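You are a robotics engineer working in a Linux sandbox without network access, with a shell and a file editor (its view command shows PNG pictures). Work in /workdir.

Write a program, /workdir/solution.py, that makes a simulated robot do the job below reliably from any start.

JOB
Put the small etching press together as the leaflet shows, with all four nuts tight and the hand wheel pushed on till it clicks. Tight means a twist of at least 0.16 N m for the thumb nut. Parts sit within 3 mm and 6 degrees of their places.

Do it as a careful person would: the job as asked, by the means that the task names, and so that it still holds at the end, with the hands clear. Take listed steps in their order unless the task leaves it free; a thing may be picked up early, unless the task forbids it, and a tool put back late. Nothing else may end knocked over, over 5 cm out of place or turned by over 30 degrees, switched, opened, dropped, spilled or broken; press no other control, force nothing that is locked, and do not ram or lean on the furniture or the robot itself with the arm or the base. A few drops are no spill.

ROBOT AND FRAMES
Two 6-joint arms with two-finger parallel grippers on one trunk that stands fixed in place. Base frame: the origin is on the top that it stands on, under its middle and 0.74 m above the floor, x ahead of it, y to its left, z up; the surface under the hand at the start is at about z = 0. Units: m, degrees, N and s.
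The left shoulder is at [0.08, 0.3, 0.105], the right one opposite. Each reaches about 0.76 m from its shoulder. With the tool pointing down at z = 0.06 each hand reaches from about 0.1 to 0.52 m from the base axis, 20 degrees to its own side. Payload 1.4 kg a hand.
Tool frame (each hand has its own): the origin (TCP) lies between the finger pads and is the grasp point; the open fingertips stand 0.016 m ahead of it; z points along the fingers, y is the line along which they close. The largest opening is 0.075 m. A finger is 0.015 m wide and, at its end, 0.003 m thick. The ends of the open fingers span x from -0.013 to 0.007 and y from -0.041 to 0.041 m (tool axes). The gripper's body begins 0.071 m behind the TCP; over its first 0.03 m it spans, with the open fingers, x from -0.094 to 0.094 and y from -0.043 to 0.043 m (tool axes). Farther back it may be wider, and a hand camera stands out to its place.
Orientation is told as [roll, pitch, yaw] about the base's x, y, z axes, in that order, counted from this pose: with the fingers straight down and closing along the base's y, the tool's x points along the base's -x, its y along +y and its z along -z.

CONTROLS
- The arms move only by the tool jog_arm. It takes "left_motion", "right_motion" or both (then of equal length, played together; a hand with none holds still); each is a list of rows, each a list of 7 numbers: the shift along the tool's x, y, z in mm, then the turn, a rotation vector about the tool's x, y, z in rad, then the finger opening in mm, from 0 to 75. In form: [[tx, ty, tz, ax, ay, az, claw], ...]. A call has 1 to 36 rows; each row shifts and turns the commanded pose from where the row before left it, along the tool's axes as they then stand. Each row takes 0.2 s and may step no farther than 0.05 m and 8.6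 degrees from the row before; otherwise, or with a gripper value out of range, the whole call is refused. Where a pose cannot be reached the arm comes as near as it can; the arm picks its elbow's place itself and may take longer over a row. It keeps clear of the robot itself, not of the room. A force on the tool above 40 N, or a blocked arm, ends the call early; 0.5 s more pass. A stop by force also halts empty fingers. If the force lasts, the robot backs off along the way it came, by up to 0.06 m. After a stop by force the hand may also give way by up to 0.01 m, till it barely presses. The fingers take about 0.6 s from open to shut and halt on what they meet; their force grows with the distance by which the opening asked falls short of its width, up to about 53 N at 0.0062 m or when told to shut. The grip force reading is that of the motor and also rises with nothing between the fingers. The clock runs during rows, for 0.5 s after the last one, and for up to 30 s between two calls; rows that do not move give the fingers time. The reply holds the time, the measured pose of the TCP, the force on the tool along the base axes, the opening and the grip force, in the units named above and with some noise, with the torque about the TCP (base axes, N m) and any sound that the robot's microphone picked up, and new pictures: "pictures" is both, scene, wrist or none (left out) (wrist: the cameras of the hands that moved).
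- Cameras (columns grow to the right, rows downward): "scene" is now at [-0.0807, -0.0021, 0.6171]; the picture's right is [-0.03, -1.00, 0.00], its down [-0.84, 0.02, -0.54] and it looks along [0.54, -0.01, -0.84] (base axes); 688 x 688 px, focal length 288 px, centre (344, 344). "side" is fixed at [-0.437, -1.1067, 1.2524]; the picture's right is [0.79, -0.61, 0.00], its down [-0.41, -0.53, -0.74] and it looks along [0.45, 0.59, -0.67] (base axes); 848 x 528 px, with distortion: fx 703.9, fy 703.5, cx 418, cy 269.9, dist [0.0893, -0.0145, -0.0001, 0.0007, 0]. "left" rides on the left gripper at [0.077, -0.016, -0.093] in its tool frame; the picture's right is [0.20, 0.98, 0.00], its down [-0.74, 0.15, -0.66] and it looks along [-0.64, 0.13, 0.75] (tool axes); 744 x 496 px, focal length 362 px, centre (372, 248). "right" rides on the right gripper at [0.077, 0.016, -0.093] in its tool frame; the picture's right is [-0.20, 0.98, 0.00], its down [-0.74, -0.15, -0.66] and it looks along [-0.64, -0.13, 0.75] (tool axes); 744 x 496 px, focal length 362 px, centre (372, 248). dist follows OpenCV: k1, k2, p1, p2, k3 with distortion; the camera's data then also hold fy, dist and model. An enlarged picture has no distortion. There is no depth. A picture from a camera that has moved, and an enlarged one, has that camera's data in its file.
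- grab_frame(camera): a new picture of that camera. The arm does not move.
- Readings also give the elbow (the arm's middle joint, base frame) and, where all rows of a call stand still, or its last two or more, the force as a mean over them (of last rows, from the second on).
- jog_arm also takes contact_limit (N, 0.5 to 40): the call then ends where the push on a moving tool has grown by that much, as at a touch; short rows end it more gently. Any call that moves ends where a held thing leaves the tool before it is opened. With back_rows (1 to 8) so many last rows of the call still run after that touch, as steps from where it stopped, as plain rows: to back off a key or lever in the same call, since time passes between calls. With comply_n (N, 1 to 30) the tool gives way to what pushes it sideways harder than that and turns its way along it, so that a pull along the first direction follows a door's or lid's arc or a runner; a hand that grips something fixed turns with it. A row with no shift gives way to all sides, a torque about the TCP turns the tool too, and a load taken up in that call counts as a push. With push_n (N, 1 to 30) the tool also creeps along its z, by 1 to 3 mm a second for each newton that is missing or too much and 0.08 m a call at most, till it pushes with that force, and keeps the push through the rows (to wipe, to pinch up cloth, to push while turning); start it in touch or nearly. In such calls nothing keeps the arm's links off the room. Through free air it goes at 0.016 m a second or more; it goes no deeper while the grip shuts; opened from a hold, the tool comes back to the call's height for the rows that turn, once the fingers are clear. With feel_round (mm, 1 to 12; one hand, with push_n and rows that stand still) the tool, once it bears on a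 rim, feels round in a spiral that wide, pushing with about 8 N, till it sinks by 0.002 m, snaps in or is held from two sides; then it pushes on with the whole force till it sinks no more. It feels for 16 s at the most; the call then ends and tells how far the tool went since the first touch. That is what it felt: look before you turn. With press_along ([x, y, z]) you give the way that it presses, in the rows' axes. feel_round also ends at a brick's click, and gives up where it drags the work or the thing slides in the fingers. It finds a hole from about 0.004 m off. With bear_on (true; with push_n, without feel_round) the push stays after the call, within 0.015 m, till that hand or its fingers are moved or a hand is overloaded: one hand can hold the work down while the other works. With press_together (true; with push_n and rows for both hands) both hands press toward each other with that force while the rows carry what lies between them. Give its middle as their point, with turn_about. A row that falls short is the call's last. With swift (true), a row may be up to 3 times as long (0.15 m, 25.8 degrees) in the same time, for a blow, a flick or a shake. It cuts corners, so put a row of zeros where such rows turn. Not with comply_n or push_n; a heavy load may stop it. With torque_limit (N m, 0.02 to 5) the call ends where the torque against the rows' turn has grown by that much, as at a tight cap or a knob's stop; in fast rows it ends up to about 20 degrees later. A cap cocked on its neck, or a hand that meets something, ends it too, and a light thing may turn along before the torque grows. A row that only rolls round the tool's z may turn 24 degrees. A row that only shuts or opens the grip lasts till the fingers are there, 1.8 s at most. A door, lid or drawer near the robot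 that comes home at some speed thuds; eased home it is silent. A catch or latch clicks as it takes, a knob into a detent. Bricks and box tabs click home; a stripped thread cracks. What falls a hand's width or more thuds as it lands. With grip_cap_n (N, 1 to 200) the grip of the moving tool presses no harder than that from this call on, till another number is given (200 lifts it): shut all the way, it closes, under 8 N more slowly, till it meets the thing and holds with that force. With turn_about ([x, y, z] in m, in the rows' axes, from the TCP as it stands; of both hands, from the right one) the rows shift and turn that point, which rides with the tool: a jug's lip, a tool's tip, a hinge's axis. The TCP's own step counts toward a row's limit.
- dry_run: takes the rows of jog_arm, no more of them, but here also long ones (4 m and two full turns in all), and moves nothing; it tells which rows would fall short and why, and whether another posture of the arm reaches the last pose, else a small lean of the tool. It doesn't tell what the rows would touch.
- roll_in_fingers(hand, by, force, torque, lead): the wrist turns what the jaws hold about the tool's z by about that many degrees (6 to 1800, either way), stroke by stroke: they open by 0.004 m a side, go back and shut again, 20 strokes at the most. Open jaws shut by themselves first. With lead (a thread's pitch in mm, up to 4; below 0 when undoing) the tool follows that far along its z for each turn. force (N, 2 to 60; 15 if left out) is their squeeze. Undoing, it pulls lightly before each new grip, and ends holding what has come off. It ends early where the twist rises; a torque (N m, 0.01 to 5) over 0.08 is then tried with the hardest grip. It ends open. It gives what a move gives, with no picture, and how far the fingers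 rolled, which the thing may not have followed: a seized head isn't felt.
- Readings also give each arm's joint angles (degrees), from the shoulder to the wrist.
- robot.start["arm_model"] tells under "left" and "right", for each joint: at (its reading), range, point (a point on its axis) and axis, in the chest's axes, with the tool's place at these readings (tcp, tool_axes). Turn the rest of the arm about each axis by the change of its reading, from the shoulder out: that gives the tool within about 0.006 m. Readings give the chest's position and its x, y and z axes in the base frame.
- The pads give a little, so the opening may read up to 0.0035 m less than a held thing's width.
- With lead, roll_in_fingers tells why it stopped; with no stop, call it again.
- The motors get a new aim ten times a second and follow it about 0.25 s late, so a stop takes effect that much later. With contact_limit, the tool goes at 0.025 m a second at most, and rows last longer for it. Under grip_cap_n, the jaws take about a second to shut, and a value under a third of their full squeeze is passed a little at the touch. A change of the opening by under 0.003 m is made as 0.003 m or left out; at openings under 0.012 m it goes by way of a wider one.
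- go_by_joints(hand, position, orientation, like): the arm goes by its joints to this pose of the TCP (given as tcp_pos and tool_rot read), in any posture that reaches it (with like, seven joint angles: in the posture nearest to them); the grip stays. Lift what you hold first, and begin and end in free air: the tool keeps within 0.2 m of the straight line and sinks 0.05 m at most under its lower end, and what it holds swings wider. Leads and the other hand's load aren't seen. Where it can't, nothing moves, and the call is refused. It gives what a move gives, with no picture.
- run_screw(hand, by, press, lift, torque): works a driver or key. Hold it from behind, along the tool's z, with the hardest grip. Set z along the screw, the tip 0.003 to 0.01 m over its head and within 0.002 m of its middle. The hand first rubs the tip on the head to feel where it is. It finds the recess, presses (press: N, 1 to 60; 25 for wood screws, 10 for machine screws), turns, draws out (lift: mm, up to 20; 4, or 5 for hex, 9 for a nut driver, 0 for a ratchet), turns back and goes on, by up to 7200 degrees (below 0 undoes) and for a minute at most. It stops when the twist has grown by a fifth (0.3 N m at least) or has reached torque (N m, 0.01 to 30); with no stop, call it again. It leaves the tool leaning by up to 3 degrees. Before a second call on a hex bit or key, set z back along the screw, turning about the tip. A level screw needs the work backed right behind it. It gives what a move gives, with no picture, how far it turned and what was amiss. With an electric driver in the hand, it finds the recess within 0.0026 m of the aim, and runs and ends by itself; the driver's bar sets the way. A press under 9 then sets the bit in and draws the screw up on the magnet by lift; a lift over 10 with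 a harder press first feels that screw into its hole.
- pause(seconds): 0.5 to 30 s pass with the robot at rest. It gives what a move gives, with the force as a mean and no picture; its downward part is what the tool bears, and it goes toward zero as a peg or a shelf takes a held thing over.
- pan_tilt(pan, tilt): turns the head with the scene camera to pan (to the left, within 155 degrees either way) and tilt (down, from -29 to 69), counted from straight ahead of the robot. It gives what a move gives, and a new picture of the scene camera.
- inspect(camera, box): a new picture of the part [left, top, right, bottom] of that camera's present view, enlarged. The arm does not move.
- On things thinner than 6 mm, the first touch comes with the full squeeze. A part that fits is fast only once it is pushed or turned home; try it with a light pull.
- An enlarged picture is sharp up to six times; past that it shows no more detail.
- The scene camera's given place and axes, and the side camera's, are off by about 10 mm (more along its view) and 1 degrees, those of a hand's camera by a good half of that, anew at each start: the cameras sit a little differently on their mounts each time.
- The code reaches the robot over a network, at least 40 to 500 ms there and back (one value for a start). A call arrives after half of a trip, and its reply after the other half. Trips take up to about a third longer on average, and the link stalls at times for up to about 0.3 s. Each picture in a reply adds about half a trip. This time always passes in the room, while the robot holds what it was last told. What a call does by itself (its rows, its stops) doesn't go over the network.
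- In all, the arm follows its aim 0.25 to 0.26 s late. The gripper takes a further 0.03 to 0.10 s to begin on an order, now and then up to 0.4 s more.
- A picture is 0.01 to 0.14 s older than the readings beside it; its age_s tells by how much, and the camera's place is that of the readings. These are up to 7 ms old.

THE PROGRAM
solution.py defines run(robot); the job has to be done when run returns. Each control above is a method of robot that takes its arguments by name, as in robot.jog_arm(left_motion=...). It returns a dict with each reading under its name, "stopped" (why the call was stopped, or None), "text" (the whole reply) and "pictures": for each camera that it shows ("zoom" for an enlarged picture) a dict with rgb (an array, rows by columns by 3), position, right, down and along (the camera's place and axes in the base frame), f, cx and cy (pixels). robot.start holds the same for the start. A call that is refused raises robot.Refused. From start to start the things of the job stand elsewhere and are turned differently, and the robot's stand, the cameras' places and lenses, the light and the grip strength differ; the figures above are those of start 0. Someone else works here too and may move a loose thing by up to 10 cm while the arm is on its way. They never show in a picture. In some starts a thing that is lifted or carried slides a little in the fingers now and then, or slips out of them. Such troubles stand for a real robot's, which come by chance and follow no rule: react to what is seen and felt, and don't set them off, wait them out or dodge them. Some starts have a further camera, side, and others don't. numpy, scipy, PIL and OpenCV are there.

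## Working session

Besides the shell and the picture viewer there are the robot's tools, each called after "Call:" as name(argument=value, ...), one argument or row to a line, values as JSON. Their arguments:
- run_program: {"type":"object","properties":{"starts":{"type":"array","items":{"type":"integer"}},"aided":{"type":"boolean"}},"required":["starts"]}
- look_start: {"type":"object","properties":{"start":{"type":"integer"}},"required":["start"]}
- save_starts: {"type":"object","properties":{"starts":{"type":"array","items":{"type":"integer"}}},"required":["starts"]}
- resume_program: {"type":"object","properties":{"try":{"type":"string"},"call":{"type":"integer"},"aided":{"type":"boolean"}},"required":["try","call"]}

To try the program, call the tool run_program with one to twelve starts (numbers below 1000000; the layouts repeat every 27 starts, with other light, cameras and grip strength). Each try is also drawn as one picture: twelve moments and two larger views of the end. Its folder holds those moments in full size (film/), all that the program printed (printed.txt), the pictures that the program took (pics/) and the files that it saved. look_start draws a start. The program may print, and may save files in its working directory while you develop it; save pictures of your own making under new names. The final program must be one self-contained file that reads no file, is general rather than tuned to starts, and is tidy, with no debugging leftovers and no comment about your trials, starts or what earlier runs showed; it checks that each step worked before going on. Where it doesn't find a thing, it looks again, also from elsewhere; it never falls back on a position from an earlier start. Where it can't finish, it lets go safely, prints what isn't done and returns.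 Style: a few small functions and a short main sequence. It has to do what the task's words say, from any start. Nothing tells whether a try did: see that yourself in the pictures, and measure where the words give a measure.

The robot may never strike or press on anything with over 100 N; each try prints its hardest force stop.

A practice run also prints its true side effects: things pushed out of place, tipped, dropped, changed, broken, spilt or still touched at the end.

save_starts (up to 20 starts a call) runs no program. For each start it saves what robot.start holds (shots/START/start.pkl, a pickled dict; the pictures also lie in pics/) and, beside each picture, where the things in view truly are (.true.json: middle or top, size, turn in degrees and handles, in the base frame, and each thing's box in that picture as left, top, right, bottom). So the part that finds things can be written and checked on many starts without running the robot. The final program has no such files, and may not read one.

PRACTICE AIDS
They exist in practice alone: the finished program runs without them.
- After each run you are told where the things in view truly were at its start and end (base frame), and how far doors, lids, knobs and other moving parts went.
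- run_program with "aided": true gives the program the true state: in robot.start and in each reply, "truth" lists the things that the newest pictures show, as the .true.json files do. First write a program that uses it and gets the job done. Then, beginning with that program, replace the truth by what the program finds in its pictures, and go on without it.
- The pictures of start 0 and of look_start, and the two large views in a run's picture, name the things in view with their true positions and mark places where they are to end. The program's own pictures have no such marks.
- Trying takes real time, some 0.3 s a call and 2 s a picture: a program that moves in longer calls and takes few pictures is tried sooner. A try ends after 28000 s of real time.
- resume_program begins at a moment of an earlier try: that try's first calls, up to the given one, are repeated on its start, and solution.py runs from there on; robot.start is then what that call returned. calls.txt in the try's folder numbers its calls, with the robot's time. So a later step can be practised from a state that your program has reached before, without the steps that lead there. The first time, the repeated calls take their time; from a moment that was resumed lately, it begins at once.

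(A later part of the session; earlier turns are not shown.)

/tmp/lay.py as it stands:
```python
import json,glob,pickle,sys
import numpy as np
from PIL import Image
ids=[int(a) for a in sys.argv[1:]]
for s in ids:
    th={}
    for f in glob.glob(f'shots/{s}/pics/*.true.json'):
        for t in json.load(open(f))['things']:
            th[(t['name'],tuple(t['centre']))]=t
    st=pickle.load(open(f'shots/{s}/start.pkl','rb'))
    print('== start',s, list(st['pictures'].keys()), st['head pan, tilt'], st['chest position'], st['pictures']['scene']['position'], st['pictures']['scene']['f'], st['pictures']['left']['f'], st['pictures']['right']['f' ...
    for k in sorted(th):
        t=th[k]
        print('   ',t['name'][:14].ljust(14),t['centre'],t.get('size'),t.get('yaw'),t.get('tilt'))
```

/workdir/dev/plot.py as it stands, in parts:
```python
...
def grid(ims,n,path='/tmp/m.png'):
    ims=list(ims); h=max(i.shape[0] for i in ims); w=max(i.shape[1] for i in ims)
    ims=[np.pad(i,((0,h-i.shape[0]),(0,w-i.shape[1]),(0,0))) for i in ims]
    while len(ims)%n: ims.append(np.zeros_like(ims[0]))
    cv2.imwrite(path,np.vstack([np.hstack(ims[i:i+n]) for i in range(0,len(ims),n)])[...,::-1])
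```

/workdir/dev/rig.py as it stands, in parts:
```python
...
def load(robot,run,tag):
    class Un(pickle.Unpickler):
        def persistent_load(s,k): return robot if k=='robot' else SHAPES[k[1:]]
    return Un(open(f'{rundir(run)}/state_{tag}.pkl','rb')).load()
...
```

```bash
cd /workdir; cat dev/p_2vis.py; cat dev/p_3arm.py; cat dev/rig.py; cat dev/show.py; cat dev/build.py
```

```text
# ---------------------------------------------------------------- matching models to pictures

class View:
    """A picture, where its camera is taken to be, and the shapes that stand in the way."""

    def __init__(self, picture, place=None, blockers=()):
        self.rgb, self.f = picture['rgb'], picture['f']
        self.centre = np.array([picture['cx'], picture['cy']]) - .5
        self.size = np.array(self.rgb.shape[1::-1])
        self.pose = camera_pose(picture) if place is None else place
        self.blockers = list(blockers)
        self.smooth = cv2.GaussianBlur(self.rgb.astype(np.float32), (0, 0), .8)

    def pixels(self, points):
        local = (points - self.pose[:3, 3]) @ self.pose[:3, :3]
        return local[..., :2] / np.maximum(local[..., 2:], MM) * self.f + self.centre

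    def outline(self, shape, at):
        """The visible edge points of a shape, their pixels, their normals in the picture, their weights."""
        eye = self.pose[:3, 3]
        edges, weight = shape.seen_from(apply(inv(at), eye))
        points = apply(at, edges[:, :3])
        pixels = self.pixels(points)
        keep = ((pixels > 4) & (pixels < self.size - 5)).all(1)
        for other, place in self.blockers:
            keep[keep] = ~other.hides(apply(inv(place), eye), apply(inv(place), points[keep]))
        along = self.pixels(points + .1 * MM * edges[:, 3:6] @ at[:3, :3].T) - pixels
        normals = along[:, ::-1] * (1, -1) / (norm(along, axis=1)[:, None] + 1e-12)
        return edges[keep, :3], pixels[keep], normals[keep], weight[keep]

    def nearest(self):
        """For each of twelve directions and each pixel, the nearest edge of that direction."""
        gx, gy = (cv2.Sobel(np.sqrt(self.smooth), -1, k, 1 - k) * 12.5 for k in (1, 0))
        edge = cv2.Canny(gx.astype(np.int16), gy.astype(np.int16), 12, 24, L2gradient=True) > 0
        angle, maps = .5 * np.arctan2(2 * (gx * gy).sum(2), (gx * gx - gy * gy).sum(2)), []
        for way in np.arange(12) * np.pi / 12:
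            on = edge & (np.abs(np.sin(angle - np.float32(way))) < .3)
            on[0, 0] = True
            label = cv2.distanceTransformWithLabels(np.uint8(~on), cv2.DIST_L2, 5, labelType=cv2.DIST_LABEL_PIXEL)[1]
            maps.append(np.argwhere(on)[:, ::-1].astype(np.int16)[label - 1])
        return np.array(maps)

    def probe(self, pixels, normals, reach):
        """How far along each normal the best edge lies, and how strong it is."""
        steps = np.arange(-reach - 1, reach + 1.1, .5)
        line = pixels[:, None] + steps[:, None] * normals[:, None]
        profile = sum(cv2.remap(self.smooth, np.float32(line + side * normals[:, None, ::-1] * (1, -1)), None,
                                cv2.INTER_LINEAR, borderMode=cv2.BORDER_REPLICATE) for side in (-1.5, 0, 1.5)) / 3
        slope = norm((profile[:, 2:] - profile[:, :-2]) / np.sqrt(4 * profile.mean(1, keepdims=True) + 20), axis=2)
        a, b, c, steps = slope[:, :-2], slope[:, 1:-1], slope[:, 2:], steps[2:-2]
        merit = np.sqrt(b) * ((b >= a) & (b > c)) * np.exp(-(steps / reach) ** 2)
        best = np.arange(len(pixels)), merit.argmax(1)
        a, b, c = a[best], b[best], c[best]
        return steps[best[1]] + .25 * (a - c) / np.minimum(a - 2 * b + c, -1e-6), b * (merit[best] > 0)

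    def slopes(self, at, points, normals, freedom):
        start = self.pixels(apply(at, points))
        moved = [self.pixels(apply(at @ twist(way * 1e-3), points)) for way in freedom]
        return ((np.array(moved) - start) * normals).sum(2).T * 1e3


def camera_pose(picture):
    axes = np.c_[picture['right'], picture['down'], picture['along']]
    return pose(Rotation.from_matrix(axes).as_matrix(), picture['position'])


def freedom(at, about, shifts, turns):
    """Twists of a thing at a pose that shift it (mm) along and turn it (degrees) about another pose's axes."""
    change, sizes = inv(at) @ about, np.r_[np.ones(3) * shifts * MM, np.ones(3) * turns * DEG]
    return np.array([untwist(change @ twist(way * 1e-3) @ inv(change)) * 1e3 for way in np.diag(sizes) if way.any()])


def search(view, shape, at, ways, tries):
    """Slide many guesses onto the nearest edges; gives the best as amounts of the ways."""
    points, _, normals, weight = view.outline(shape, at)
    points, normals, weight = (a[::len(points) // 200 + 1] for a in (points, normals, weight))
    slopes, weight = view.slopes(at, points, normals, ways), weight * 12 / weight.sum()
    squares = (slopes[:, :, None] * slopes[:, None]).reshape(len(points), -1)
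    direction = np.round(np.arctan2(normals[:, 1], normals[:, 0]) * 12 / np.pi).astype(int) % 12
    guesses = np.random.default_rng(0).normal(size=(tries, len(ways))) * np.linspace(0, 1.8, tries)[:, None]
    for scale in (12, 9, 7, 5, 4, 4, 3, 3, 2, 2, 1.5):
        steps = guesses @ ways
        pixels = view.pixels(apply(at, points @ rot(steps[:, 3:]).transpose(0, 2, 1) + steps[:, None, :3]))
        cell = np.clip(pixels.round(), 0, view.size - 1).astype(int)
        miss = view.nearest[direction, cell[..., 1], cell[..., 0]] - pixels
        close = 1 / (1 + (miss ** 2).sum(2) / scale ** 2)
        order = np.argsort(.02 * (guesses ** 2).sum(1) - close @ weight)
        trust = close ** 2 * weight * 4 / scale ** 2
        stiffness = (trust @ squares).reshape(len(guesses), len(ways), -1) + .3 * np.eye(len(ways))
        pull = (trust * (miss * normals).sum(2)) @ slopes - .1 * guesses
        guesses = (guesses + np.linalg.solve(stiffness, pull[..., None])[..., 0])[order[:max(20, len(order) * 3 // 4)]]
    return guesses[0]


def match(view, shape, at, ways, tries=400):
    """The pose near a guess at which a shape fits the picture, and the share of its edges that are there."""
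    if len(view.outline(shape, at)[0]) < 15:
        return at, 0.
    amounts = search(view, shape, at, ways, tries)
    at = at @ twist(amounts @ ways)
    for reach in (5, 4, 3, 2, 2):
        points, pixels, normals, weight = view.outline(shape, at)
        if len(points) < 15:
            return at, 0.
        offset, strength = view.probe(pixels, normals, reach)
        slopes, more = view.slopes(at, points, normals, ways), np.zeros(len(ways))
        for _ in range(4):
            rest = offset - slopes @ more
            trust = np.clip((strength - .15) / .6, 0, 1) / (1 + (rest / (.35 * reach)) ** 2) ** 2 / (.6 * reach) ** 2
            more = np.linalg.solve(slopes.T @ (slopes * trust[:, None]) + np.eye(len(ways)), slopes.T @ (trust * offset) - amounts)
        amounts, at = amounts + more, at @ twist(more @ ways)
    return at, np.average((np.abs(rest) < 1.2) & (strength > .25), weights=weight)


# ---------------------------------------------------------------- arms

JOINTS = [0, 1, 3, 4, 5, 6]
FRICTION = np.array([.45, 1.25, 1.1, 1.1, 1.1, .9]) * DEG  # how far the command leads a joint before it moves


class Arm:
    """One arm. Joint angles are the motors' readings; poses are the true ones, as far as they are known."""

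    def __init__(self, robot, side):
        self.robot, self.side = robot, side
        model, chest = robot.start['arm_model'][side], np.array(robot.start['chest position'])
        self.home = np.radians(model['at'])[JOINTS]
        self.low, self.high = (np.radians(model['range'])[JOINTS] + (2.5 * DEG, -2.5 * DEG)).T
        self.points, self.axes = np.array(model['point'])[JOINTS] + chest, np.array(model['axis'])[JOINTS]
        self.tool = pose(Rotation.from_matrix(np.transpose(model['tool_axes'])).as_matrix(), model['tcp'] + chest)
        self.errors, self.sightings = np.zeros(9), []
        self.read(robot.start)
        self.command, self.bias, self.claw = self.q, np.zeros(6), 75
        self.mount = inv(self.chain(self.q)[0]) @ camera_pose(robot.start['pictures'][side])

    def chain(self, q):
        """The tool's pose by the motors, and its Jacobian."""
        at, axes, points = np.eye(4), [], []
        for turn, axis, point in zip(rot(self.axes * (q - self.home)[:, None]), self.axes, self.points):
            axes.append(at[:3, :3] @ axis)
            points.append(apply(at, point))
            at = at @ pose(turn, point - turn @ point)
        at = at @ self.tool
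        return at, np.vstack([np.cross(axes, at[:3, 3] - points).T, np.transpose(axes)])

    def solve(self, goal, q, low=-np.inf, high=np.inf):
        """Joint angles for a pose; at a joint's end the tool leans rather than miss the place."""
        weight = np.array([1, 1, 1, .03, .03, .03])
        for _ in range(40):
            at, jacobian = self.chain(q)
            miss, jacobian, free = weight * gap(at, goal), jacobian * weight[:, None], np.ones(6, bool)
            for _ in range(2):
                used = jacobian * free
                step = np.linalg.solve(used.T @ used + 1e-7 * np.eye(6), used.T @ miss)
                free &= ~((q >= high) & (step > 0) | (q <= low) & (step < 0))
            q = np.clip(q + step * .3 / max(.3, np.abs(step).max()), low, high)
            if np.abs(step).max() < 1e-5:
                break
        return q

    def place(self, q, errors=None):
        errors = self.errors if errors is None else errors
        return shift(*errors[6:]) @ self.chain(q + errors[:6])[0]

    def joints(self, goal, near=None):
        offset = self.errors[:6]
        near = self.posture(goal) if near is None else near
        return self.solve(shift(*-self.errors[6:]) @ goal, near + offset, self.low + offset, self.high + offset) - offset

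    def posture(self, goal):
        """Rough joint angles for a pose, with the elbow up."""
        out = goal[:3, 3] - .1 * goal[:3, 2] - self.points[0]
        bearing, heading = np.arctan2(out[1], out[0]), np.arctan2(-goal[0, 1], goal[1, 1])
        roll = wrap((heading - bearing) / DEG) * DEG
        return np.array([bearing * np.sign(self.axes[0, 2]), .2, 1.6, 1.2, np.pi / 2, -roll * np.sign(self.axes[0, 2])])

    @property
    def pose(self):
        return self.place(self.q)

    def read(self, reply):
        turn = Rotation.from_euler('xyz', reply[self.side + '_tool_rot'], degrees=True).as_matrix()
        at = pose(turn, reply[self.side + '_tcp_pos']) @ spin('y', 180)
        self.q = self.solve(at, np.radians(reply[self.side + '_joint angles'])[JOINTS])
        self.width, self.reply = reply[self.side + '_width'] / MM, reply

    def learn(self, true_pose):
        """Fit the joints' offsets to all the tool poses that the camera has measured."""
        self.sightings = [s for s in self.sightings if np.abs(s[0] - self.q).max() > 4 * DEG][-14:] + [(self.q, true_pose)]

        def misses(errors):
            seen = [gap(self.place(q, errors), at) / (MM, MM, MM, .005, .005, .012) for q, at in self.sightings]
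            return np.r_[np.ravel(seen), errors / (.01, .01, .01, .04, .04, .05, .008, .008, .004)]
        self.errors = least_squares(misses, self.errors, loss='soft_l1', x_scale=.01, max_nfev=8).x

    def rows(self, commands):
        """Rows for jog_arm that pass through these commanded joint angles, and the angles of each row."""
        steps = [self.command]
        for command in commands:
            change = gap(self.chain(steps[-1])[0], self.chain(command)[0])
            count = int(max(norm(change[:3]) / .04, norm(change[3:]) / .135)) + 1
            steps += list(np.linspace(steps[-1], command, count + 1)[1:])
        poses = [self.chain(q)[0] for q in steps]
        moves = [untwist(inv(a) @ b) / (MM, MM, MM, 1, 1, 1) for a, b in zip(poses, poses[1:])]
        return [[*move.tolist(), float(self.claw)] for move in moves], steps[1:]

    def send(self, commands, **options):
        rows, steps = self.rows(commands)
        for k in range(0, len(rows), 36):
            reply = self.robot.jog_arm(**{self.side + '_motion': rows[k:k + 36]}, **options)
            self.read(reply)
            self.command = steps[k:k + 36][-1]
            if reply['stopped'] or 'out of reach' in reply['text']:
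                self.command, self.bias = self.q, np.zeros(6)
                raise Trouble(f"the {self.side} arm was stopped ({reply['stopped'] or 'out of reach'})")

    def follow(self, path):
        """Move through these joint angles, each joint led by its friction and its load."""
        start, anchor, lead, way, commands = self.q, self.q, self.command - self.q, np.zeros(6), []
        for q in path:
            moves = np.abs(q - anchor) > .08 * DEG
            way = np.where(moves, np.sign(q - anchor), way)
            lead = np.where(moves, way * np.maximum(way * lead, way * self.bias + .7 * FRICTION), lead)
            anchor = np.where(moves, q, anchor)
            commands.append(np.clip(anchor + lead, self.low - 2 * DEG, self.high + 2 * DEG))
        self.send(commands)
        went = (way != 0) & (np.abs(self.q - start) > .3 * DEG)
        self.bias = np.where(went, (self.bias + self.command - self.q - way * FRICTION) / 2, self.bias)

    def line(self, goal, step=.012):
        start, path = self.pose, [self.q]
        change = gap(start, goal)
        count = int(max(norm(change[:3]) / step, norm(change[3:]) / step / 7)) + 1
        for k in range(count):
            path.append(self.joints(between(start, goal, (k + 1) / count), path[-1]))
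        self.follow(path[1:])

    def settle(self, goal, within=MM, tries=5):
        q = self.joints(goal, self.q)
        for _ in range(tries):
            miss = gap(self.pose, self.place(q))
            if norm(miss[:3]) < within and norm(miss[3:]) < 10 * within:
                return
            self.follow([q])

    def swing(self, goal):
        change = self.joints(goal) - self.q
        count = int(np.abs(change / (.07, .07, .07, .1, .1, .12)).max()) + 2
        self.follow([self.q + change * share for share in .5 - .5 * np.cos(np.linspace(0, np.pi, count + 1)[1:])])

    def travel(self, goal, height):
        """Go up to a height, over, and down to the goal."""
        def raised(at):
            return shift(z=max(0, height - at[2, 3])) @ at
        if self.pose[2, 3] < height - .01:
            self.line(raised(self.pose), .02)
        self.swing(raised(goal))
        if goal[2, 3] < height:
            self.line(goal, .02)

    def relax(self):
        """Take the push out of the command."""
        self.bias = np.zeros(6)
        self.send(np.linspace(self.command, self.q, 4)[1:])

    def grip(self, opening, **options):
        self.claw = opening
        self.send([self.command], **options)

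    def view(self, blockers=()):
        picture = self.robot.grab_frame(camera=self.side)['pictures'][self.side]
        return View(picture, self.pose @ self.mount, [(finger_shape(round(self.width)), self.pose), *blockers])

    def find_fingers(self):
        """Measure where the camera sits on the hand."""
        view = self.view()
        view.blockers = []
        seen, score = match(view, finger_shape(round(self.width, 1)), self.pose, freedom(self.pose, view.pose, 5, .5), 800)
        if score > .8:
            self.mount = inv(seen) @ view.pose
        return score > .8


"""dev wrapper: logging, overlays of matches, state snapshots"""
import sys, os, pickle, time, glob, importlib.util, shutil
import numpy as np, cv2
from kin import Log, load_log, rundir
if os.getcwd().startswith('/workdir/runs/'):
    shutil.copy('/workdir/dev/press.py','press.py'); sys.path.insert(0,os.getcwd())
import press as P
from press import *
NAME={id(v):k for k,v in SHAPES.items()}
def draw(view,items,scale=2,crop=None):
    im=cv2.resize((255*(view.rgb/255.)**.6).astype(np.uint8),None,fx=scale,fy=scale,interpolation=cv2.INTER_CUBIC); U=[]
    for sh,M in items:
        E,u,n,w=view.outline(sh,M); U.append(u)
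        for p,r in zip(u,w): cv2.circle(im,tuple(int(v) for v in ((p+.5)*scale-.5)*16),14,(255,0,0) if r>.5 else (0,255,0),-1,cv2.LINE_AA,4)
    if crop is not None and sum(map(len,U)):
        U=np.vstack(U)*scale; a=np.maximum(U.min(0)-crop,0).astype(int); b=(U.max(0)+crop).astype(int); im=im[a[1]:b[1],a[0]:b[0]]
    return im
def sname(sh):
    if id(sh) in NAME: return NAME[id(sh)]
    return ('fingers',float(2e3*np.abs(sh.corners[0,1])))
def sget(n): return SHAPES[n] if isinstance(n,str) else finger_shape(round(n[1],1))
def hook(robot):
    robot=Log(robot); raw=P.match; f=open('matches.pkl','wb'); init=P.View.__init__
    def vinit(self,picture,*a,**k): init(self,picture,*a,**k); self.n=robot.n
    def match(view,shape,at,ways,tries=400):
        out=raw(view,shape,at,ways,tries)
        pickle.dump(dict(n=view.n,f=view.f,centre=view.centre,pose=view.pose,bl=[(sname(s),p) for s,p in view.blockers],shape=sname(shape),at=at,ways=ways,tries=tries,out=out),f); f.flush()
        return out
    P.match=match; P.View.__init__=vinit; P.robot_log=robot
    return robot
def matches(run):
    out=[]
    with open(rundir(run)+'/matches.pkl','rb') as f:
        while True:
            try: out.append(pickle.load(f))
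            except EOFError: return out
def review(run,m):
    files=sorted(glob.glob(f"{rundir(run)}/im/{m['n']:04d}_*.jpg"))
    return View(dict(rgb=cv2.imread(files[0])[...,::-1].copy(),f=m['f'],cx=m['centre'][0]+.5,cy=m['centre'][1]+.5),m['pose'],[(sget(n),p) for n,p in m['bl']])
class Pick(pickle.Pickler):
    def persistent_id(s,o): return 'robot' if isinstance(o,Log) else 'S'+NAME[id(o)] if id(o) in NAME else None
def save(job,tag):
    with open(f'state_{tag}.pkl','wb') as f: Pick(f).dump(job)
    print(f'== {tag}: call {job.robot.n} clock {max(a.reply["clock"] for a in job.arms)}')
def load(robot,run,tag):
    class Un(pickle.Unpickler):
        def persistent_load(s,k): return robot if k=='robot' else SHAPES[k[1:]]
    return Un(open(f'{rundir(run)}/state_{tag}.pkl','rb')).load()
def fmt(d): return f'[{d[0]*1e3:.1f} {d[1]*1e3:.1f} {d[2]*1e3:.1f} | {d[3]/DEG:.1f} {d[4]/DEG:.1f} {d[5]/DEG:.1f}]'
def tr(robot,name): return [(t['centre'],t['yaw'],t['tilt']) for t in robot.truth if name in t['name']]
"""show.py RUN n1 n2 ... : overlays of the matches made in those pictures"""
from rig import *; from plot import grid
run=int(sys.argv[1]); M=matches(run); ims=[]; sc=float(os.environ.get('S',1)); cols=int(os.environ.get('C',2))
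for n in map(int,sys.argv[2:]):
    ms=[m for m in M if m['n']==n]
    if not ms: im=cv2.imread(sorted(glob.glob(f"{rundir(run)}/im/{n:04d}_*.jpg"))[0])[...,::-1]; im=cv2.resize((255*(im/255.)**.6).astype(np.uint8),None,fx=sc,fy=sc)
    else: im=draw(review(run,ms[-1]),[(sget(m['shape']),m['out'][0]) for m in ms],sc); print(n,[(m['shape'],round(m['out'][1],2)) for m in ms])
    im=np.ascontiguousarray(im); cv2.putText(im,str(n),(5,20),0,.7,(255,255,0),2); ims.append(im)
grid(ims,cols)
import glob
open('/workdir/dev/press.py','w').write(''.join(open(f).read() for f in sorted(glob.glob('/workdir/dev/p_*.py'))))
```

```bash
cd /workdir; cat dev/kin.py; cat dev/plot.py; cat dev/lay.py; cat solution.py; ls shots/0 shots/0/pics; ls runs/007_start0 runs/007_start0/im | head -50; cat shots/0/pics/*scene*.true.json | head -c 2500
```

```text
import numpy as np, pickle, os, glob, cv2
np.set_printoptions(linewidth=200,suppress=True)
from scipy.spatial.transform import Rotation as Rot
DOWN=np.diag([-1.,1,-1])
J6=[0,1,3,4,5,6]
def T(R=np.eye(3),p=(0,0,0)):
    M=np.eye(4); M[:3,:3]=R; M[:3,3]=p; return M
def rv(v): return Rot.from_rotvec(v).as_matrix()
def lg(R): return Rot.from_matrix(R).as_rotvec()
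def eul(r,p,y): return Rot.from_euler('xyz',[r,p,y],degrees=True).as_matrix()
inv=np.linalg.inv
def read_pose(r,h): return T(eul(*r[h+'_tool_rot'])@DOWN, r[h+'_tcp_pos'])
def read_q(r,h): return np.radians(r[h+'_joint angles'])[J6]
class Kin:
    def __init__(s,start,h):
        m=start['arm_model'][h]; c=np.array(start['chest position'])
        s.q0=np.radians(m['at'])[J6]; s.lim=np.radians(m['range'])[J6]
        s.pt=np.array(m['point'])[J6]+c; s.ax=np.array(m['axis'])[J6]; s.ax/=np.linalg.norm(s.ax,axis=1)[:,None]
        s.T0=T(Rot.from_matrix(np.array(m['tool_axes']).T).as_matrix(),np.array(m['tcp'])+c)
    def fk(s,q,jac=False):
        M=np.eye(4); A=[];P=[]
        Rs=rv(s.ax*(q-s.q0)[:,None])
        for R,a,p in zip(Rs,s.ax,s.pt):
            A.append(M[:3,:3]@a); P.append(M[:3,:3]@p+M[:3,3])
            M=M@T(R,p-R@p)
        M=M@s.T0
        if not jac: return M
        A=np.array(A);P=np.array(P)
        return M,np.vstack([np.cross(A,M[:3,3]-P).T,A.T])
    def ik(s,G,q=None):
        q=(s.q0 if q is None else q).copy()
        for i in range(60):
            M,J=s.fk(q,True)
            e=np.r_[G[:3,3]-M[:3,3],lg(G[:3,:3]@M[:3,:3].T)]
            if np.abs(e).max()<1e-7: break
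            d=J.T@np.linalg.solve(J@J.T+1e-6*np.eye(6),e)
            q+=d*min(1,0.3/np.abs(d).max())
        return q
    def margin(s,q): return np.degrees(np.minimum(q-s.lim[:,0],s.lim[:,1]-q))
class Log:
    def __init__(s,robot):
        s.r=robot; s.start=robot.start; s.Refused=robot.Refused; s.f=open('log.pkl','wb'); s.n=0; s.put('start',{},robot.start)
    def put(s,name,kw,r):
        os.makedirs('im',exist_ok=True)
        for k,v in r.get('pictures',{}).items(): cv2.imwrite(f'im/{s.n:04d}_{k}.jpg',v['rgb'][...,::-1],[cv2.IMWRITE_JPEG_QUALITY,96,cv2.IMWRITE_JPEG_SAMPLING_FACTOR,cv2.IMWRITE_JPEG_SAMPLING_FACTOR_444])
        r=dict(r); r['pictures']={k:{a:b for a,b in v.items() if a!='rgb'} for k,v in r.get('pictures',{}).items()}
        pickle.dump((s.n,name,kw,r),s.f); s.f.flush()
        if r.get('truth'): s.truth=r['truth']
    def __getattr__(s,name):
        def f(**kw):
            r=getattr(s.r,name)(**kw); s.n+=1; s.put(name,kw,r); return r
        return f
def load_log(d):
    out=[]
    with open(d+'/log.pkl','rb') as f:
        while True:
            try: out.append(pickle.load(f))
            except EOFError: return out
class Raw:
    """open-loop command tracking for experiments"""
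    def __init__(s,robot,h):
        s.r=robot; s.h=h; s.K=Kin(pickle.load(open('/workdir/shots/0/start.pkl','rb')),h); s.cmd=read_pose(robot.start,h); s.claw=75; s.last=robot.start
    def rows(s,G,step=0.02,ang=0.1):
        D=inv(s.cmd)@G; v=lg(D[:3,:3]); n=int(max(1,np.ceil(max(np.linalg.norm(D[:3,3])/step,np.linalg.norm(v)/ang))))
        out=[]; P=np.eye(4)
        for i in range(1,n+1):
            N=T(rv(v*i/n),D[:3,3]*i/n); d=inv(P)@N; P=N
            out.append([float(x) for x in np.r_[d[:3,3]*1e3,lg(d[:3,:3]),s.claw]])
        s.cmd=G.copy(); return out
    def go(s,G,step=0.02,ang=0.1,**kw):
        rows=s.rows(G,step,ang)
        for i in range(0,len(rows),36):
            s.last=s.r.jog_arm(**{s.h+'_motion':rows[i:i+36]},**kw)
            if s.last['stopped']: print('STOP',s.last['stopped']); break
        return s.last
    def grip(s,w,**kw):
        s.claw=w; s.last=s.r.jog_arm(**{s.h+'_motion':[[0,0,0,0,0,0,w]]},**kw); return s.last
    def show(s,tag=''):
        r=s.last;h=s.h; print(tag,r[h+'_tcp_pos'],r[h+'_tool_rot'],r[h+'_ft_force'],r[h+'_width'],r[h+'_grasp_force'],r['stopped'] or '')
def rundir(run): return glob.glob(f'/workdir/runs/{run:03d}_*')[0]
def shots(run):
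    """call number -> picture dict (file, cam, reply, truth) for a logged run"""
    d=rundir(run); L=load_log(d); out={}; last=L[0][3]
    for n,name,kw,r in L[1:]:
        if 'left_tcp_pos' in r: last=r
        for k,p in sorted(r['pictures'].items()):
            out[n]=dict(p,file=f'{d}/im/{n:04d}_{k}.jpg',cam=kw.get('camera',k),reply=last,truth=r.get('truth'))
    return out
def rgb(p): return cv2.imread(p['file'])[...,::-1].copy()
import numpy as np, cv2
COL=[(200,0,0),(0,140,0),(0,0,220),(0,140,200),(160,0,160),(90,90,90)]
def panel(series,title='',w=420,h=260,line=True):
    im=np.full((h,w,3),255,np.uint8)
    X=np.concatenate([s[0] for s in series]);Y=np.concatenate([s[1] for s in series])
    x0,x1,y0,y1=X.min(),X.max()+1e-9,Y.min(),Y.max()+1e-9
    f=lambda x,y:np.c_[45+(np.asarray(x)-x0)/(x1-x0)*(w-55),h-20-(np.asarray(y)-y0)/(y1-y0)*(h-40)].astype(np.int32)
    for y in np.linspace(y0,y1,5):
        p=f([x0,x1],[y,y]); cv2.line(im,tuple(p[0]),tuple(p[1]),(220,220,220)); cv2.putText(im,f'{y:.3g}',(0,int(p[0,1])+4),0,0.38,(0,0,0))
    for x in np.linspace(x0,x1,4):
        p=f([x],[y0]); cv2.putText(im,f'{x:.3g}',(int(p[0,0])-22,h-4),0,0.38,(0,0,0))
    for s,c in zip(series,COL*3):
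        p=f(*s)
        if line: cv2.polylines(im,[p],False,c,1,cv2.LINE_AA)
        for q in p: cv2.circle(im,tuple(int(v) for v in q),1 if line else 2,c,-1)
    cv2.putText(im,title,(50,12),0,0.45,(0,0,0)); return im
def grid(ims,n,path='/tmp/m.png'):
    ims=list(ims); h=max(i.shape[0] for i in ims); w=max(i.shape[1] for i in ims)
    ims=[np.pad(i,((0,h-i.shape[0]),(0,w-i.shape[1]),(0,0))) for i in ims]
    while len(ims)%n: ims.append(np.zeros_like(ims[0]))
    cv2.imwrite(path,np.vstack([np.hstack(ims[i:i+n]) for i in range(0,len(ims),n)])[...,::-1])
import json,glob,pickle,sys
ids=[int(a) for a in sys.argv[1:]]
for s in ids:
    th={}
    for f in glob.glob(f'/workdir/shots/{s}/pics/*.true.json'):
        for t in json.load(open(f))['things']:
            th[(t['name'],tuple(t['centre']))]=t
    g=lambda n:[ (t['centre'][:2],t.get('yaw') if n!='thumb nut' else '',t.get('tilt') or '') for k,t in sorted(th.items()) if k[0]==n]
    print(s,'F',g('press frame'),'W',g('hand wheel'),'L',g('press leaflet'),'N',[(a,c) if c else a for a,b,c in g('thumb nut')])
import sys; sys.path.insert(0,'/workdir/dev')
from mot import *
def run(robot):
    robot=Log(robot); L,R=Arm(robot,'left'),Arm(robot,'right')
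    def pic(c): robot.grab_frame(camera=c); print('pic',robot.n,c)
    L.swing(down([0.25,0.25,0.16],-30)); R.swing(down([0.25,-0.2,0.16],30)); R.show()
    L.swing(down([0.22,0.08,0.2],-90,50)); L.show()
    for yaw,w in ((0,75),(0,0),(90,0),(90,40),(45,40)):
        R.swing(down([0.2,-0.1,0.11],yaw)); R.grip(w); pic('left'); pic('right')
    L.swing(down([0.25,0.25,0.16],-30))
    for v in [([0.25,-0.06,0.15],45,0),([0.22,0.0,0.145],10,3),([0.33,-0.09,0.15],90,0),([0.3,0.0,0.16],50,15),([0.33,0.03,0.15],30,22),([0.35,-0.02,0.14],110,12),([0.25,-0.1,0.13],100,0),([0.2,-0.06,0.13],-10,0)]:
        R.claw=75; R.swing(down(*v)); pic('right')
    R.swing(down([0.275,-0.011,0.135],128)); R.grip(45)
    for z in (0.085,0.045):
        G=down([0.275,-0.011,z],128)
        for i in range(4):
            R.line(G); print((R.pose-G)[:3,3].round(4)*1e3,np.degrees(R.q-R.ik(G)).round(2))
    pic('right'); R.grip(0); R.show('grip')
    for z in (0.05,0.06,0.07):
        R.line(down([0.275,-0.011,z],128),step=.004); pic('right'); R.show(tr(robot,'press frame'))
    R.line(down([0.275,-0.011,0.045],128),step=.004); R.show()
    for x in (0.25,0.22,0.19):
        R.line(down([x,-0.011+(x-0.275)*0.5,0.045],128),step=0.005); pic('right'); R.show(tr(robot,'press frame'))
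    R.grip(45); R.line(down([0.19,-0.06,0.14],128))
shots/0:
pics
start.pkl

shots/0/pics:
000_left.json
000_left.png
000_left.true.json
000_right.json
000_right.png
000_right.true.json
000_scene.json
000_scene.png
000_scene.true.json
000_side.json
000_side.png
000_side.true.json
runs/007_start0:
calls.txt
film
film.png
im
log.pkl
pics
printed.txt
solution.py

runs/007_start0/im:
0000_left.jpg
0000_right.jpg
0000_scene.jpg
0000_side.jpg
0006_left.jpg
0007_right.jpg
0010_left.jpg
0011_right.jpg
0014_left.jpg
0015_right.jpg
0018_left.jpg
0019_right.jpg
0022_left.jpg
0023_right.jpg
0026_right.jpg
0028_right.jpg
0030_right.jpg
0032_right.jpg
0034_right.jpg
0036_right.jpg
0038_right.jpg
0040_right.jpg
0051_right.jpg
0054_right.jpg
0056_right.jpg
0058_right.jpg
0061_right.jpg
0063_right.jpg
0065_right.jpg
{"time_s": 0.0, "things": [{"name": "press frame", "centre": [0.338, 0.038, 0.05], "size": [0.2, 0.11, 0.1], "yaw": -142.0, "tilt": 0, "foot_top_z": [0.0, 0.1], "box": [286, 294, 364, 369]}, {"name": "lower roller", "centre": [0.325, 0.25, 0.019], "size": [0.028, 0.028, 0.102], "yaw": -93.0, "tilt": 90, "foot_top_z": [0.005, 0.033], "box": [233, 317, 250, 351]}, {"name": "bed plate", "centre": [0.449, 0.314, 0.016], "size": [0.2, 0.056, 0.006], "yaw": -93.0, "tilt": 0, "foot_top_z": [0.013, 0.019], "box": [188, 289, 264, 307]}, {"name": "felt pad", "centre": [0.295, -0.19, 0.015], "size": [0.11, 0.052, 0.004], "yaw": -90.0, "tilt": 0, "foot_top_z": [0.013, 0.017], "box": [390, 333, 436, 352]}, {"name": "top roller", "centre": [0.32, 0.325, 0.019], "size": [0.028, 0.028, 0.121], "yaw": -93.0, "tilt": 90, "foot_top_z": [0.005, 0.033], "box": [203, 316, 222, 357]}, {"name": "bearing bar", "centre": [0.375, -0.17, 0.016], "size": [0.074, 0.016, 0.019], "yaw": -90.0, "tilt": 0, "foot_top_z":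 [0.007, 0.026], "box": [387, 312, 416, 321]}, {"name": "bearing bar", "centre": [0.44, -0.17, 0.016], "size": [0.074, 0.016, 0.019], "yaw": -90.0, "tilt": 0, "foot_top_z": [0.007, 0.026], "box": [385, 294, 413, 302]}, {"name": "thumb nut", "centre": [0.475, -0.396, 0.007], "size": [0.023, 0.023, 0.014], "yaw": -137.0, "tilt": 0, "foot_top_z": [0.0, 0.014], "box": [469, 286, 478, 295]}, {"name": "thumb nut", "centre": [0.355, -0.453, 0.007], "size": [0.023, 0.023, 0.014], "yaw": 162.0, "tilt": 0, "foot_top_z": [0.0, 0.014]}, {"name": "thumb nut", "centre": [0.466, -0.269, 0.012], "size": [0.023, 0.023, 0.014], "yaw": -141.0, "tilt": 0, "foot_top_z": [0.005, 0.019], "box": [427, 288, 436, 296]}, {"name": "thumb nut", "centre": [0.4, -0.367, 0.009], "size": [0.023, 0.023, 0.014], "yaw": 139.0, "tilt": 30, "foot_top_z": [-0.005, 0.024], "box": [467, 306, 475, 315]}, {"name": "hand wheel", "centre": [0.259, -0.312, 0.02], "size": [0.056, 0.056, 0.029], "yaw": -92.0, "tilt": 0, "foot_top_z": [0.005, 0.034], "box": [454, 341, 478, 362]}, {"name": "roller tray", "centre": [0.374, 0.318, 0.007], "size": [0.255, 0.25, 0.013], "yaw": -93.0, "tilt": 0, "foot_top_z": [0.0, 0.013], "box": [167, 285, 275, 365]}, {"name": "fittings tray", "centre": [0.365, -0.23, 0.008], "size": [0.255, 0.25, 0.016], "yaw": -90.0, "tilt": 0, "foot_top_z": [0.0, 0.016], "box": [373, 286, 482, 364]}, {"name": "yellow t-shirt", "centre": [0.603, -0.371, 0.032], "corners": [[0.702, -0.415, 0.002], [0.532, -0.2
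```

View /workdir/start0/pics/000_scene.png

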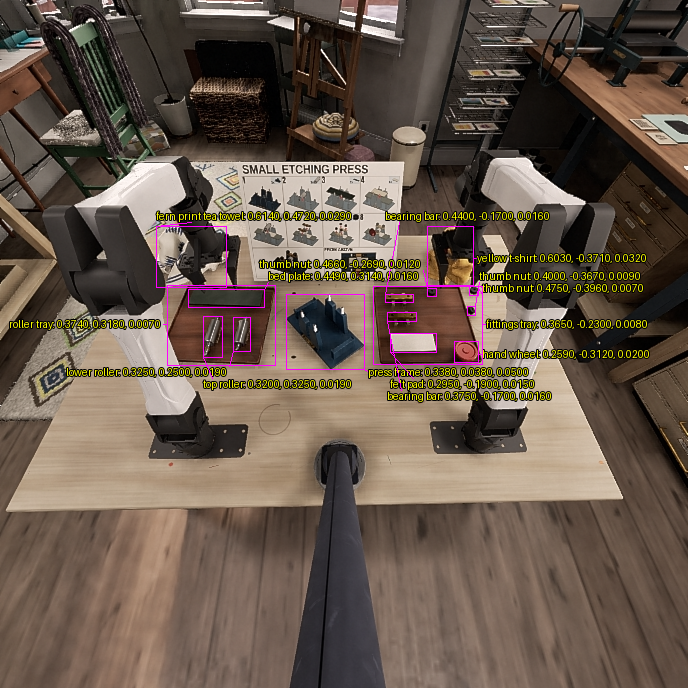

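View /workdir/start0/pics/000_side.png

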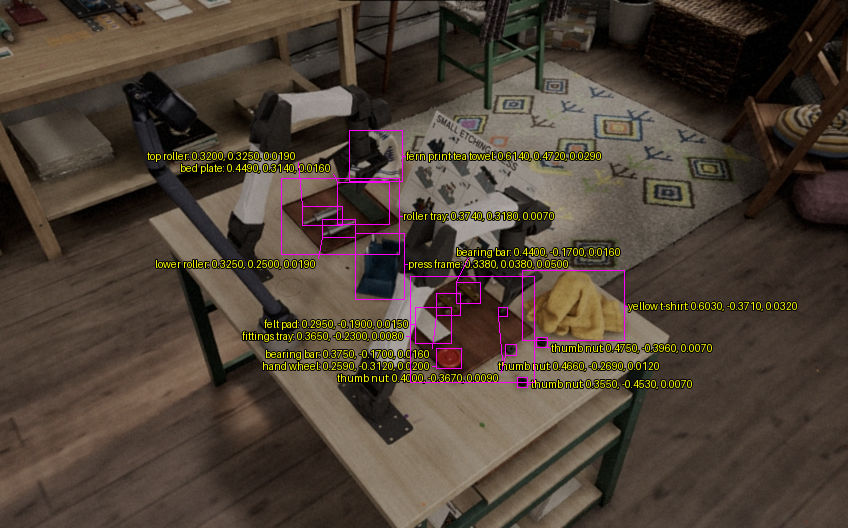

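```bash
cd /workdir; ls pics runs/006_start0/im | tr '\n' ' '; cd dev; python3 -c "
from kin import *
from plot import grid
import cv2,glob
ims=[cv2.imread(f'/workdir/runs/007_start0/im/{n}.jpg')[...,::-1] for n in ['0026_right','0032_right','0040_right','0051_right']]
grid(ims,2)
"; cat ../runs/007_start0/printed.txt | tail -30
```

```text
pics:  runs/006_start0/im: 0000_left.jpg 0000_right.jpg 0000_scene.jpg 0000_side.jpg 0001_zoom.jpg 0003_left.jpg 0005_left.jpg 0007_left.jpg 0009_left.jpg 0011_left.jpg 0013_left.jpg 0015_right.jpg 0016_zoom.jpg 0018_right.jpg 0020_right.jpg 0021_zoom.jpg 0023_right.jpg 0025_right.jpg 0027_right.jpg 0029_right.jpg 0030_zoom.jpg 0034_right.jpg 0036_right.jpg 0038_right.jpg 0040_right.jpg 0042_right.jpg 0044_right.jpg 0046_right.jpg 0048_right.jpg 0050_right.jpg 0053_right.jpg 0055_right.jpg 0057_right.jpg 0059_right.jpg 0061_right.jpg 0065_left.jpg 0067_left.jpg 0069_left.jpg 0071_left.jpg 0073_left.jpg 0075_left.jpg 0077_left.jpg 0079_left.jpg 0082_left.jpg 0084_left.jpg 0086_left.jpg 0088_left.jpg 0090_left.jpg 0096_right.jpg 0098_right.jpg 0101_right.jpg 0103_right.jpg 0105_right.jpg 0107_right.jpg 0109_right.jpg 0111_right.jpg 0113_right.jpg 0115_right.jpg 0118_right.jpg pic 28 right
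pic 30 right
pic 32 right
pic 34 right
pic 36 right
pic 38 right
pic 40 right
[-2.4 -1.8 -0.7] [ 0.15  0.08  0.08  0.56 -0.08  0.15]
[ 1.8  1.7 -2.1] [-0.11  0.08  0.33 -0.95  0.   -0.01]
[-0.5  0.5 -1.6] [ 0.09  0.17  0.12 -0.11 -0.07 -0.41]
[-1.3 -0.2 -0.7] [ 0.13 -0.01  0.18  0.02 -0.07  0.03]
[-1.1 -2.1  1.3] [-0.06 -0.16 -0.06  0.62 -0.06  0.25]
[ 1.   0.9 -0. ] [-0.1  -0.02 -0.01 -0.33 -0.07  0.1 ]
[-1.5  0.3 -0.9] [ 0.17  0.01  0.18 -0.04 -0.17 -0.24]
[-0.2 -1.5 -0.9] [-0.03 -0.08  0.36 -0.11  0.15  0.07]
pic 51 right
grip [0.2744, -0.0129, 0.0444] [0.4, 0.3, 127.7] [-4.6, -6.4, 0.6] 0.01 53.0 
pic 54 right
[([0.338, 0.038, 0.05], -142.0, 0)] [0.274, -0.013, 0.0457] [0.5, 0.1, 127.8] [-1.2, -2.2, -5.4] 0.01 52.4 
pic 56 right
[([0.339, 0.039, 0.052], -142.0, 1)] [0.2747, -0.0126, 0.0498] [0.7, -0.3, 127.7] [-4.9, -8.6, -14.6] 0.01 52.7 
pic 58 right
[([0.338, 0.039, 0.054], -142.0, 2)] [0.2737, -0.0123, 0.0544] [0.9, -0.1, 128.1] [-0.5, -6.3, -17.9] 0.01 52.7 
 [0.2725, -0.012, 0.0446] [0.7, -0.1, 128.1] [1.8, 2.1, 5.6] 0.01 53.1 
pic 61 right
[([0.336, 0.038, 0.05], -142.0, 0)] [0.2698, -0.0128, 0.0454] [-4.2, 0.5, 127.7] [10.5, 9.7, 2.8] 0.0104 53.2 
pic 63 right
[([0.319, 0.032, 0.05], -142.0, 0)] [0.249, -0.0189, 0.0459] [-7.8, 0.2, 127.5] [14.6, 11.7, -3.5] 0.0112 52.9 
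pic 65 right
[([0.289, 0.021, 0.05], -142.0, 0)] [0.2191, -0.0281, 0.0473] [-9.3, -1.0, 127.2] [13.8, 11.2, -3.2] 0.0112 52.9 
```

View /tmp/m.png

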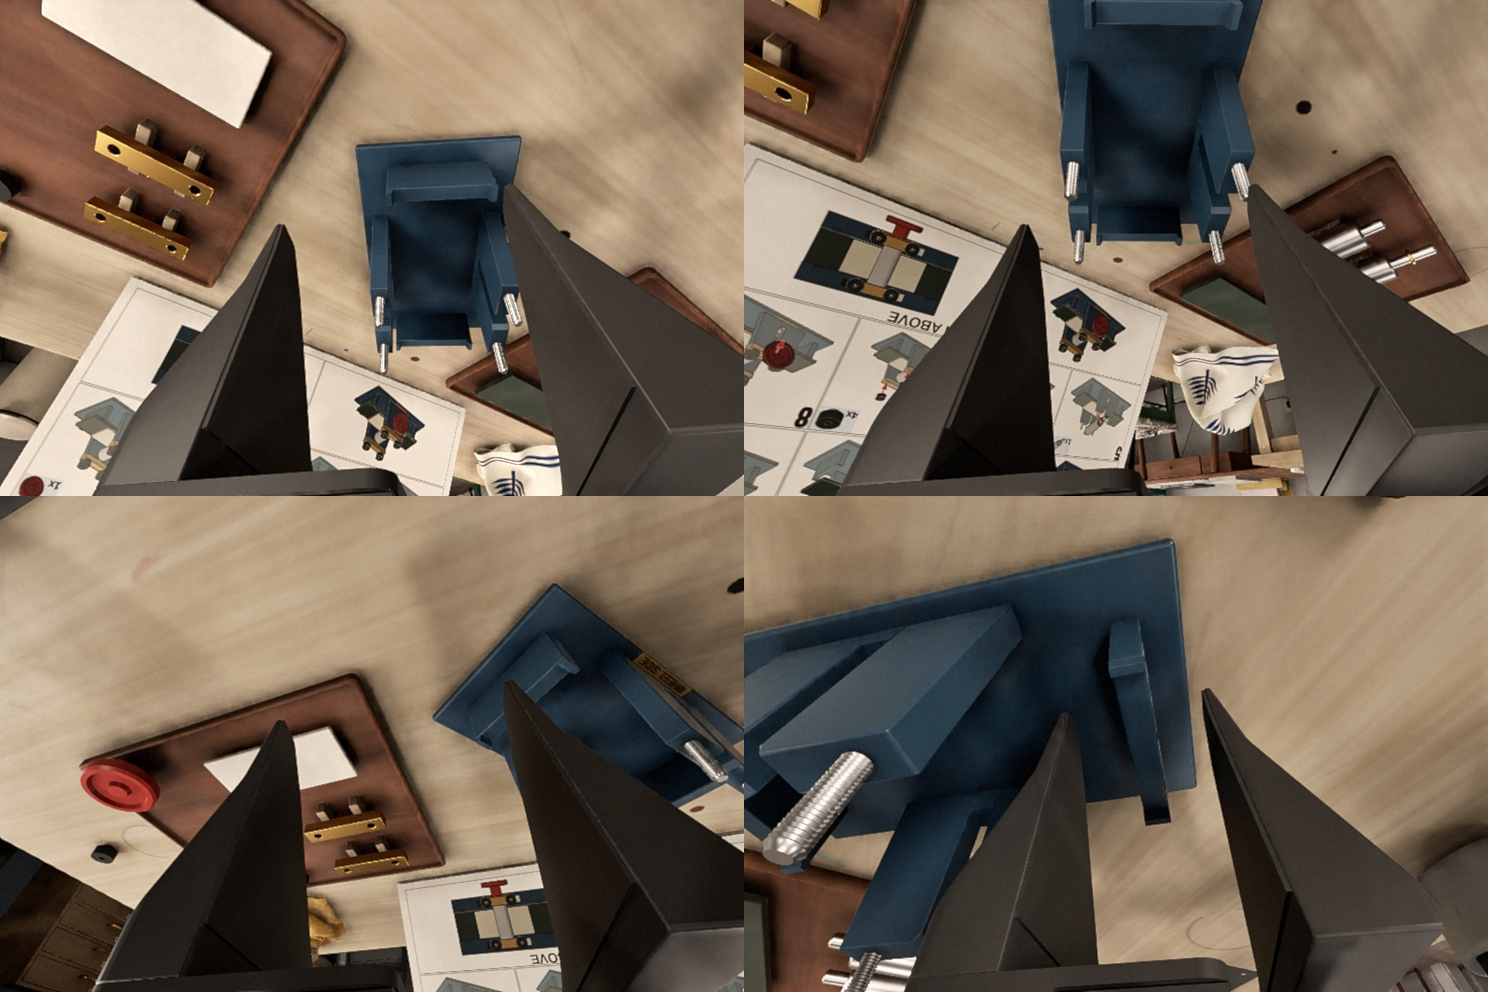

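```bash
cd /workdir/dev; cat > lay2.py <<'E'
import json,glob,sys
for s in range(14):
    th={}
    for f in glob.glob(f'/workdir/shots/{s}/pics/*.true.json'):
        for t in json.load(open(f))['things']: th[(t['name'],tuple(t['centre']))]=t
    g=lambda n:' '.join(f"({t['centre'][0]:.3f},{t['centre'][1]:.3f},{t.get('yaw',0):.0f})" for k,t in sorted(th.items()) if k[0]==n)
    print(s,'F',g('press frame'),'LT',g('roller tray'),'RT',g('fittings tray'),'W',g('hand wheel'),'Lf',g('press leaflet'),'bed',g('bed plate'))
print([t for k,t in th.items() if 'leaflet' in k[0]], set(k[0] for k in th))
E
python3 lay2.py; python3 - <<'E'
import cv2,numpy as np,sys
sys.path.insert(0,'/workdir/dev')
from plot import grid
ims=[]
for s in range(14):
    im=cv2.imread(f'/workdir/shots/{s}/pics/000_scene.png')[...,::-1]
    ims.append(im[150:520,100:600])
grid(ims[:12],4)
E
```

```text
0 F (0.338,0.038,-142) LT (0.374,0.318,-93) RT (0.365,-0.230,-90) W (0.259,-0.312,-92) Lf  bed (0.449,0.314,-93)
1 F (0.375,0.021,-160) LT (0.369,0.272,-87) RT (0.365,-0.280,-90) W (0.303,-0.384,-105) Lf  bed (0.444,0.276,-87)
2 F (0.415,-0.025,-117) LT (0.368,0.249,-87) RT (0.365,-0.280,-90) W (0.186,-0.281,138) Lf  bed (0.443,0.253,-87)
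3 F (0.380,0.016,-17) LT (0.370,0.250,-91) RT (0.365,-0.280,-90) W (0.300,-0.360,-90) Lf  bed (0.445,0.249,-91)
4 F (0.353,-0.067,136) LT (0.367,0.208,-89) RT (0.365,-0.330,-90) W (0.208,-0.394,135) Lf (0.618,-0.082,-89) bed (0.442,0.209,-89)
5 F (0.355,-0.047,-168) LT (0.370,0.218,-91) RT (0.369,-0.285,-91) W (0.179,-0.305,-83) Lf  bed (0.445,0.216,-91)
6 F (0.348,-0.015,-84) LT (0.365,0.260,-90) RT (0.365,-0.280,-90) W (0.300,-0.360,-90) Lf  bed (0.440,0.260,-90)
7 F (0.384,-0.003,171) LT (0.366,0.217,-92) RT (0.365,-0.280,-90) W (0.228,-0.387,18) Lf  bed (0.441,0.214,-92)
8 F (0.363,0.016,17) LT (0.365,0.260,-90) RT (0.360,-0.261,-86) W (0.279,-0.360,18) Lf  bed (0.440,0.260,-90)
9 F (0.358,-0.005,172) LT (0.374,0.270,-89) RT (0.365,-0.280,-90) W (0.222,-0.259,-7) Lf  bed (0.449,0.271,-89)
10 F (0.391,0.037,114) LT (0.368,0.303,-91) RT (0.365,-0.230,-90) W (0.211,-0.341,-50) Lf  bed (0.443,0.303,-91)
11 F (0.288,0.086,-120) LT (0.317,0.362,-88) RT (0.315,-0.180,-90) W (0.112,-0.160,-136) Lf (0.566,0.054,-89) bed (0.392,0.365,-88)
12 F (0.377,0.046,160) LT (0.365,0.287,-87) RT (0.365,-0.230,-90) W (0.210,-0.336,54) Lf  bed (0.440,0.290,-87)
13 F (0.358,0.009,179) LT (0.367,0.252,-86) RT (0.363,-0.279,-95) W (0.299,-0.385,-30) Lf  bed (0.442,0.257,-86)
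[] {'fern print tea towel', 'roller tray', 'yellow t-shirt', 'lower roller', 'fittings tray', 'top roller', 'bed plate', 'bearing bar', 'felt pad', 'thumb nut', 'hand wheel', 'press frame'}
```

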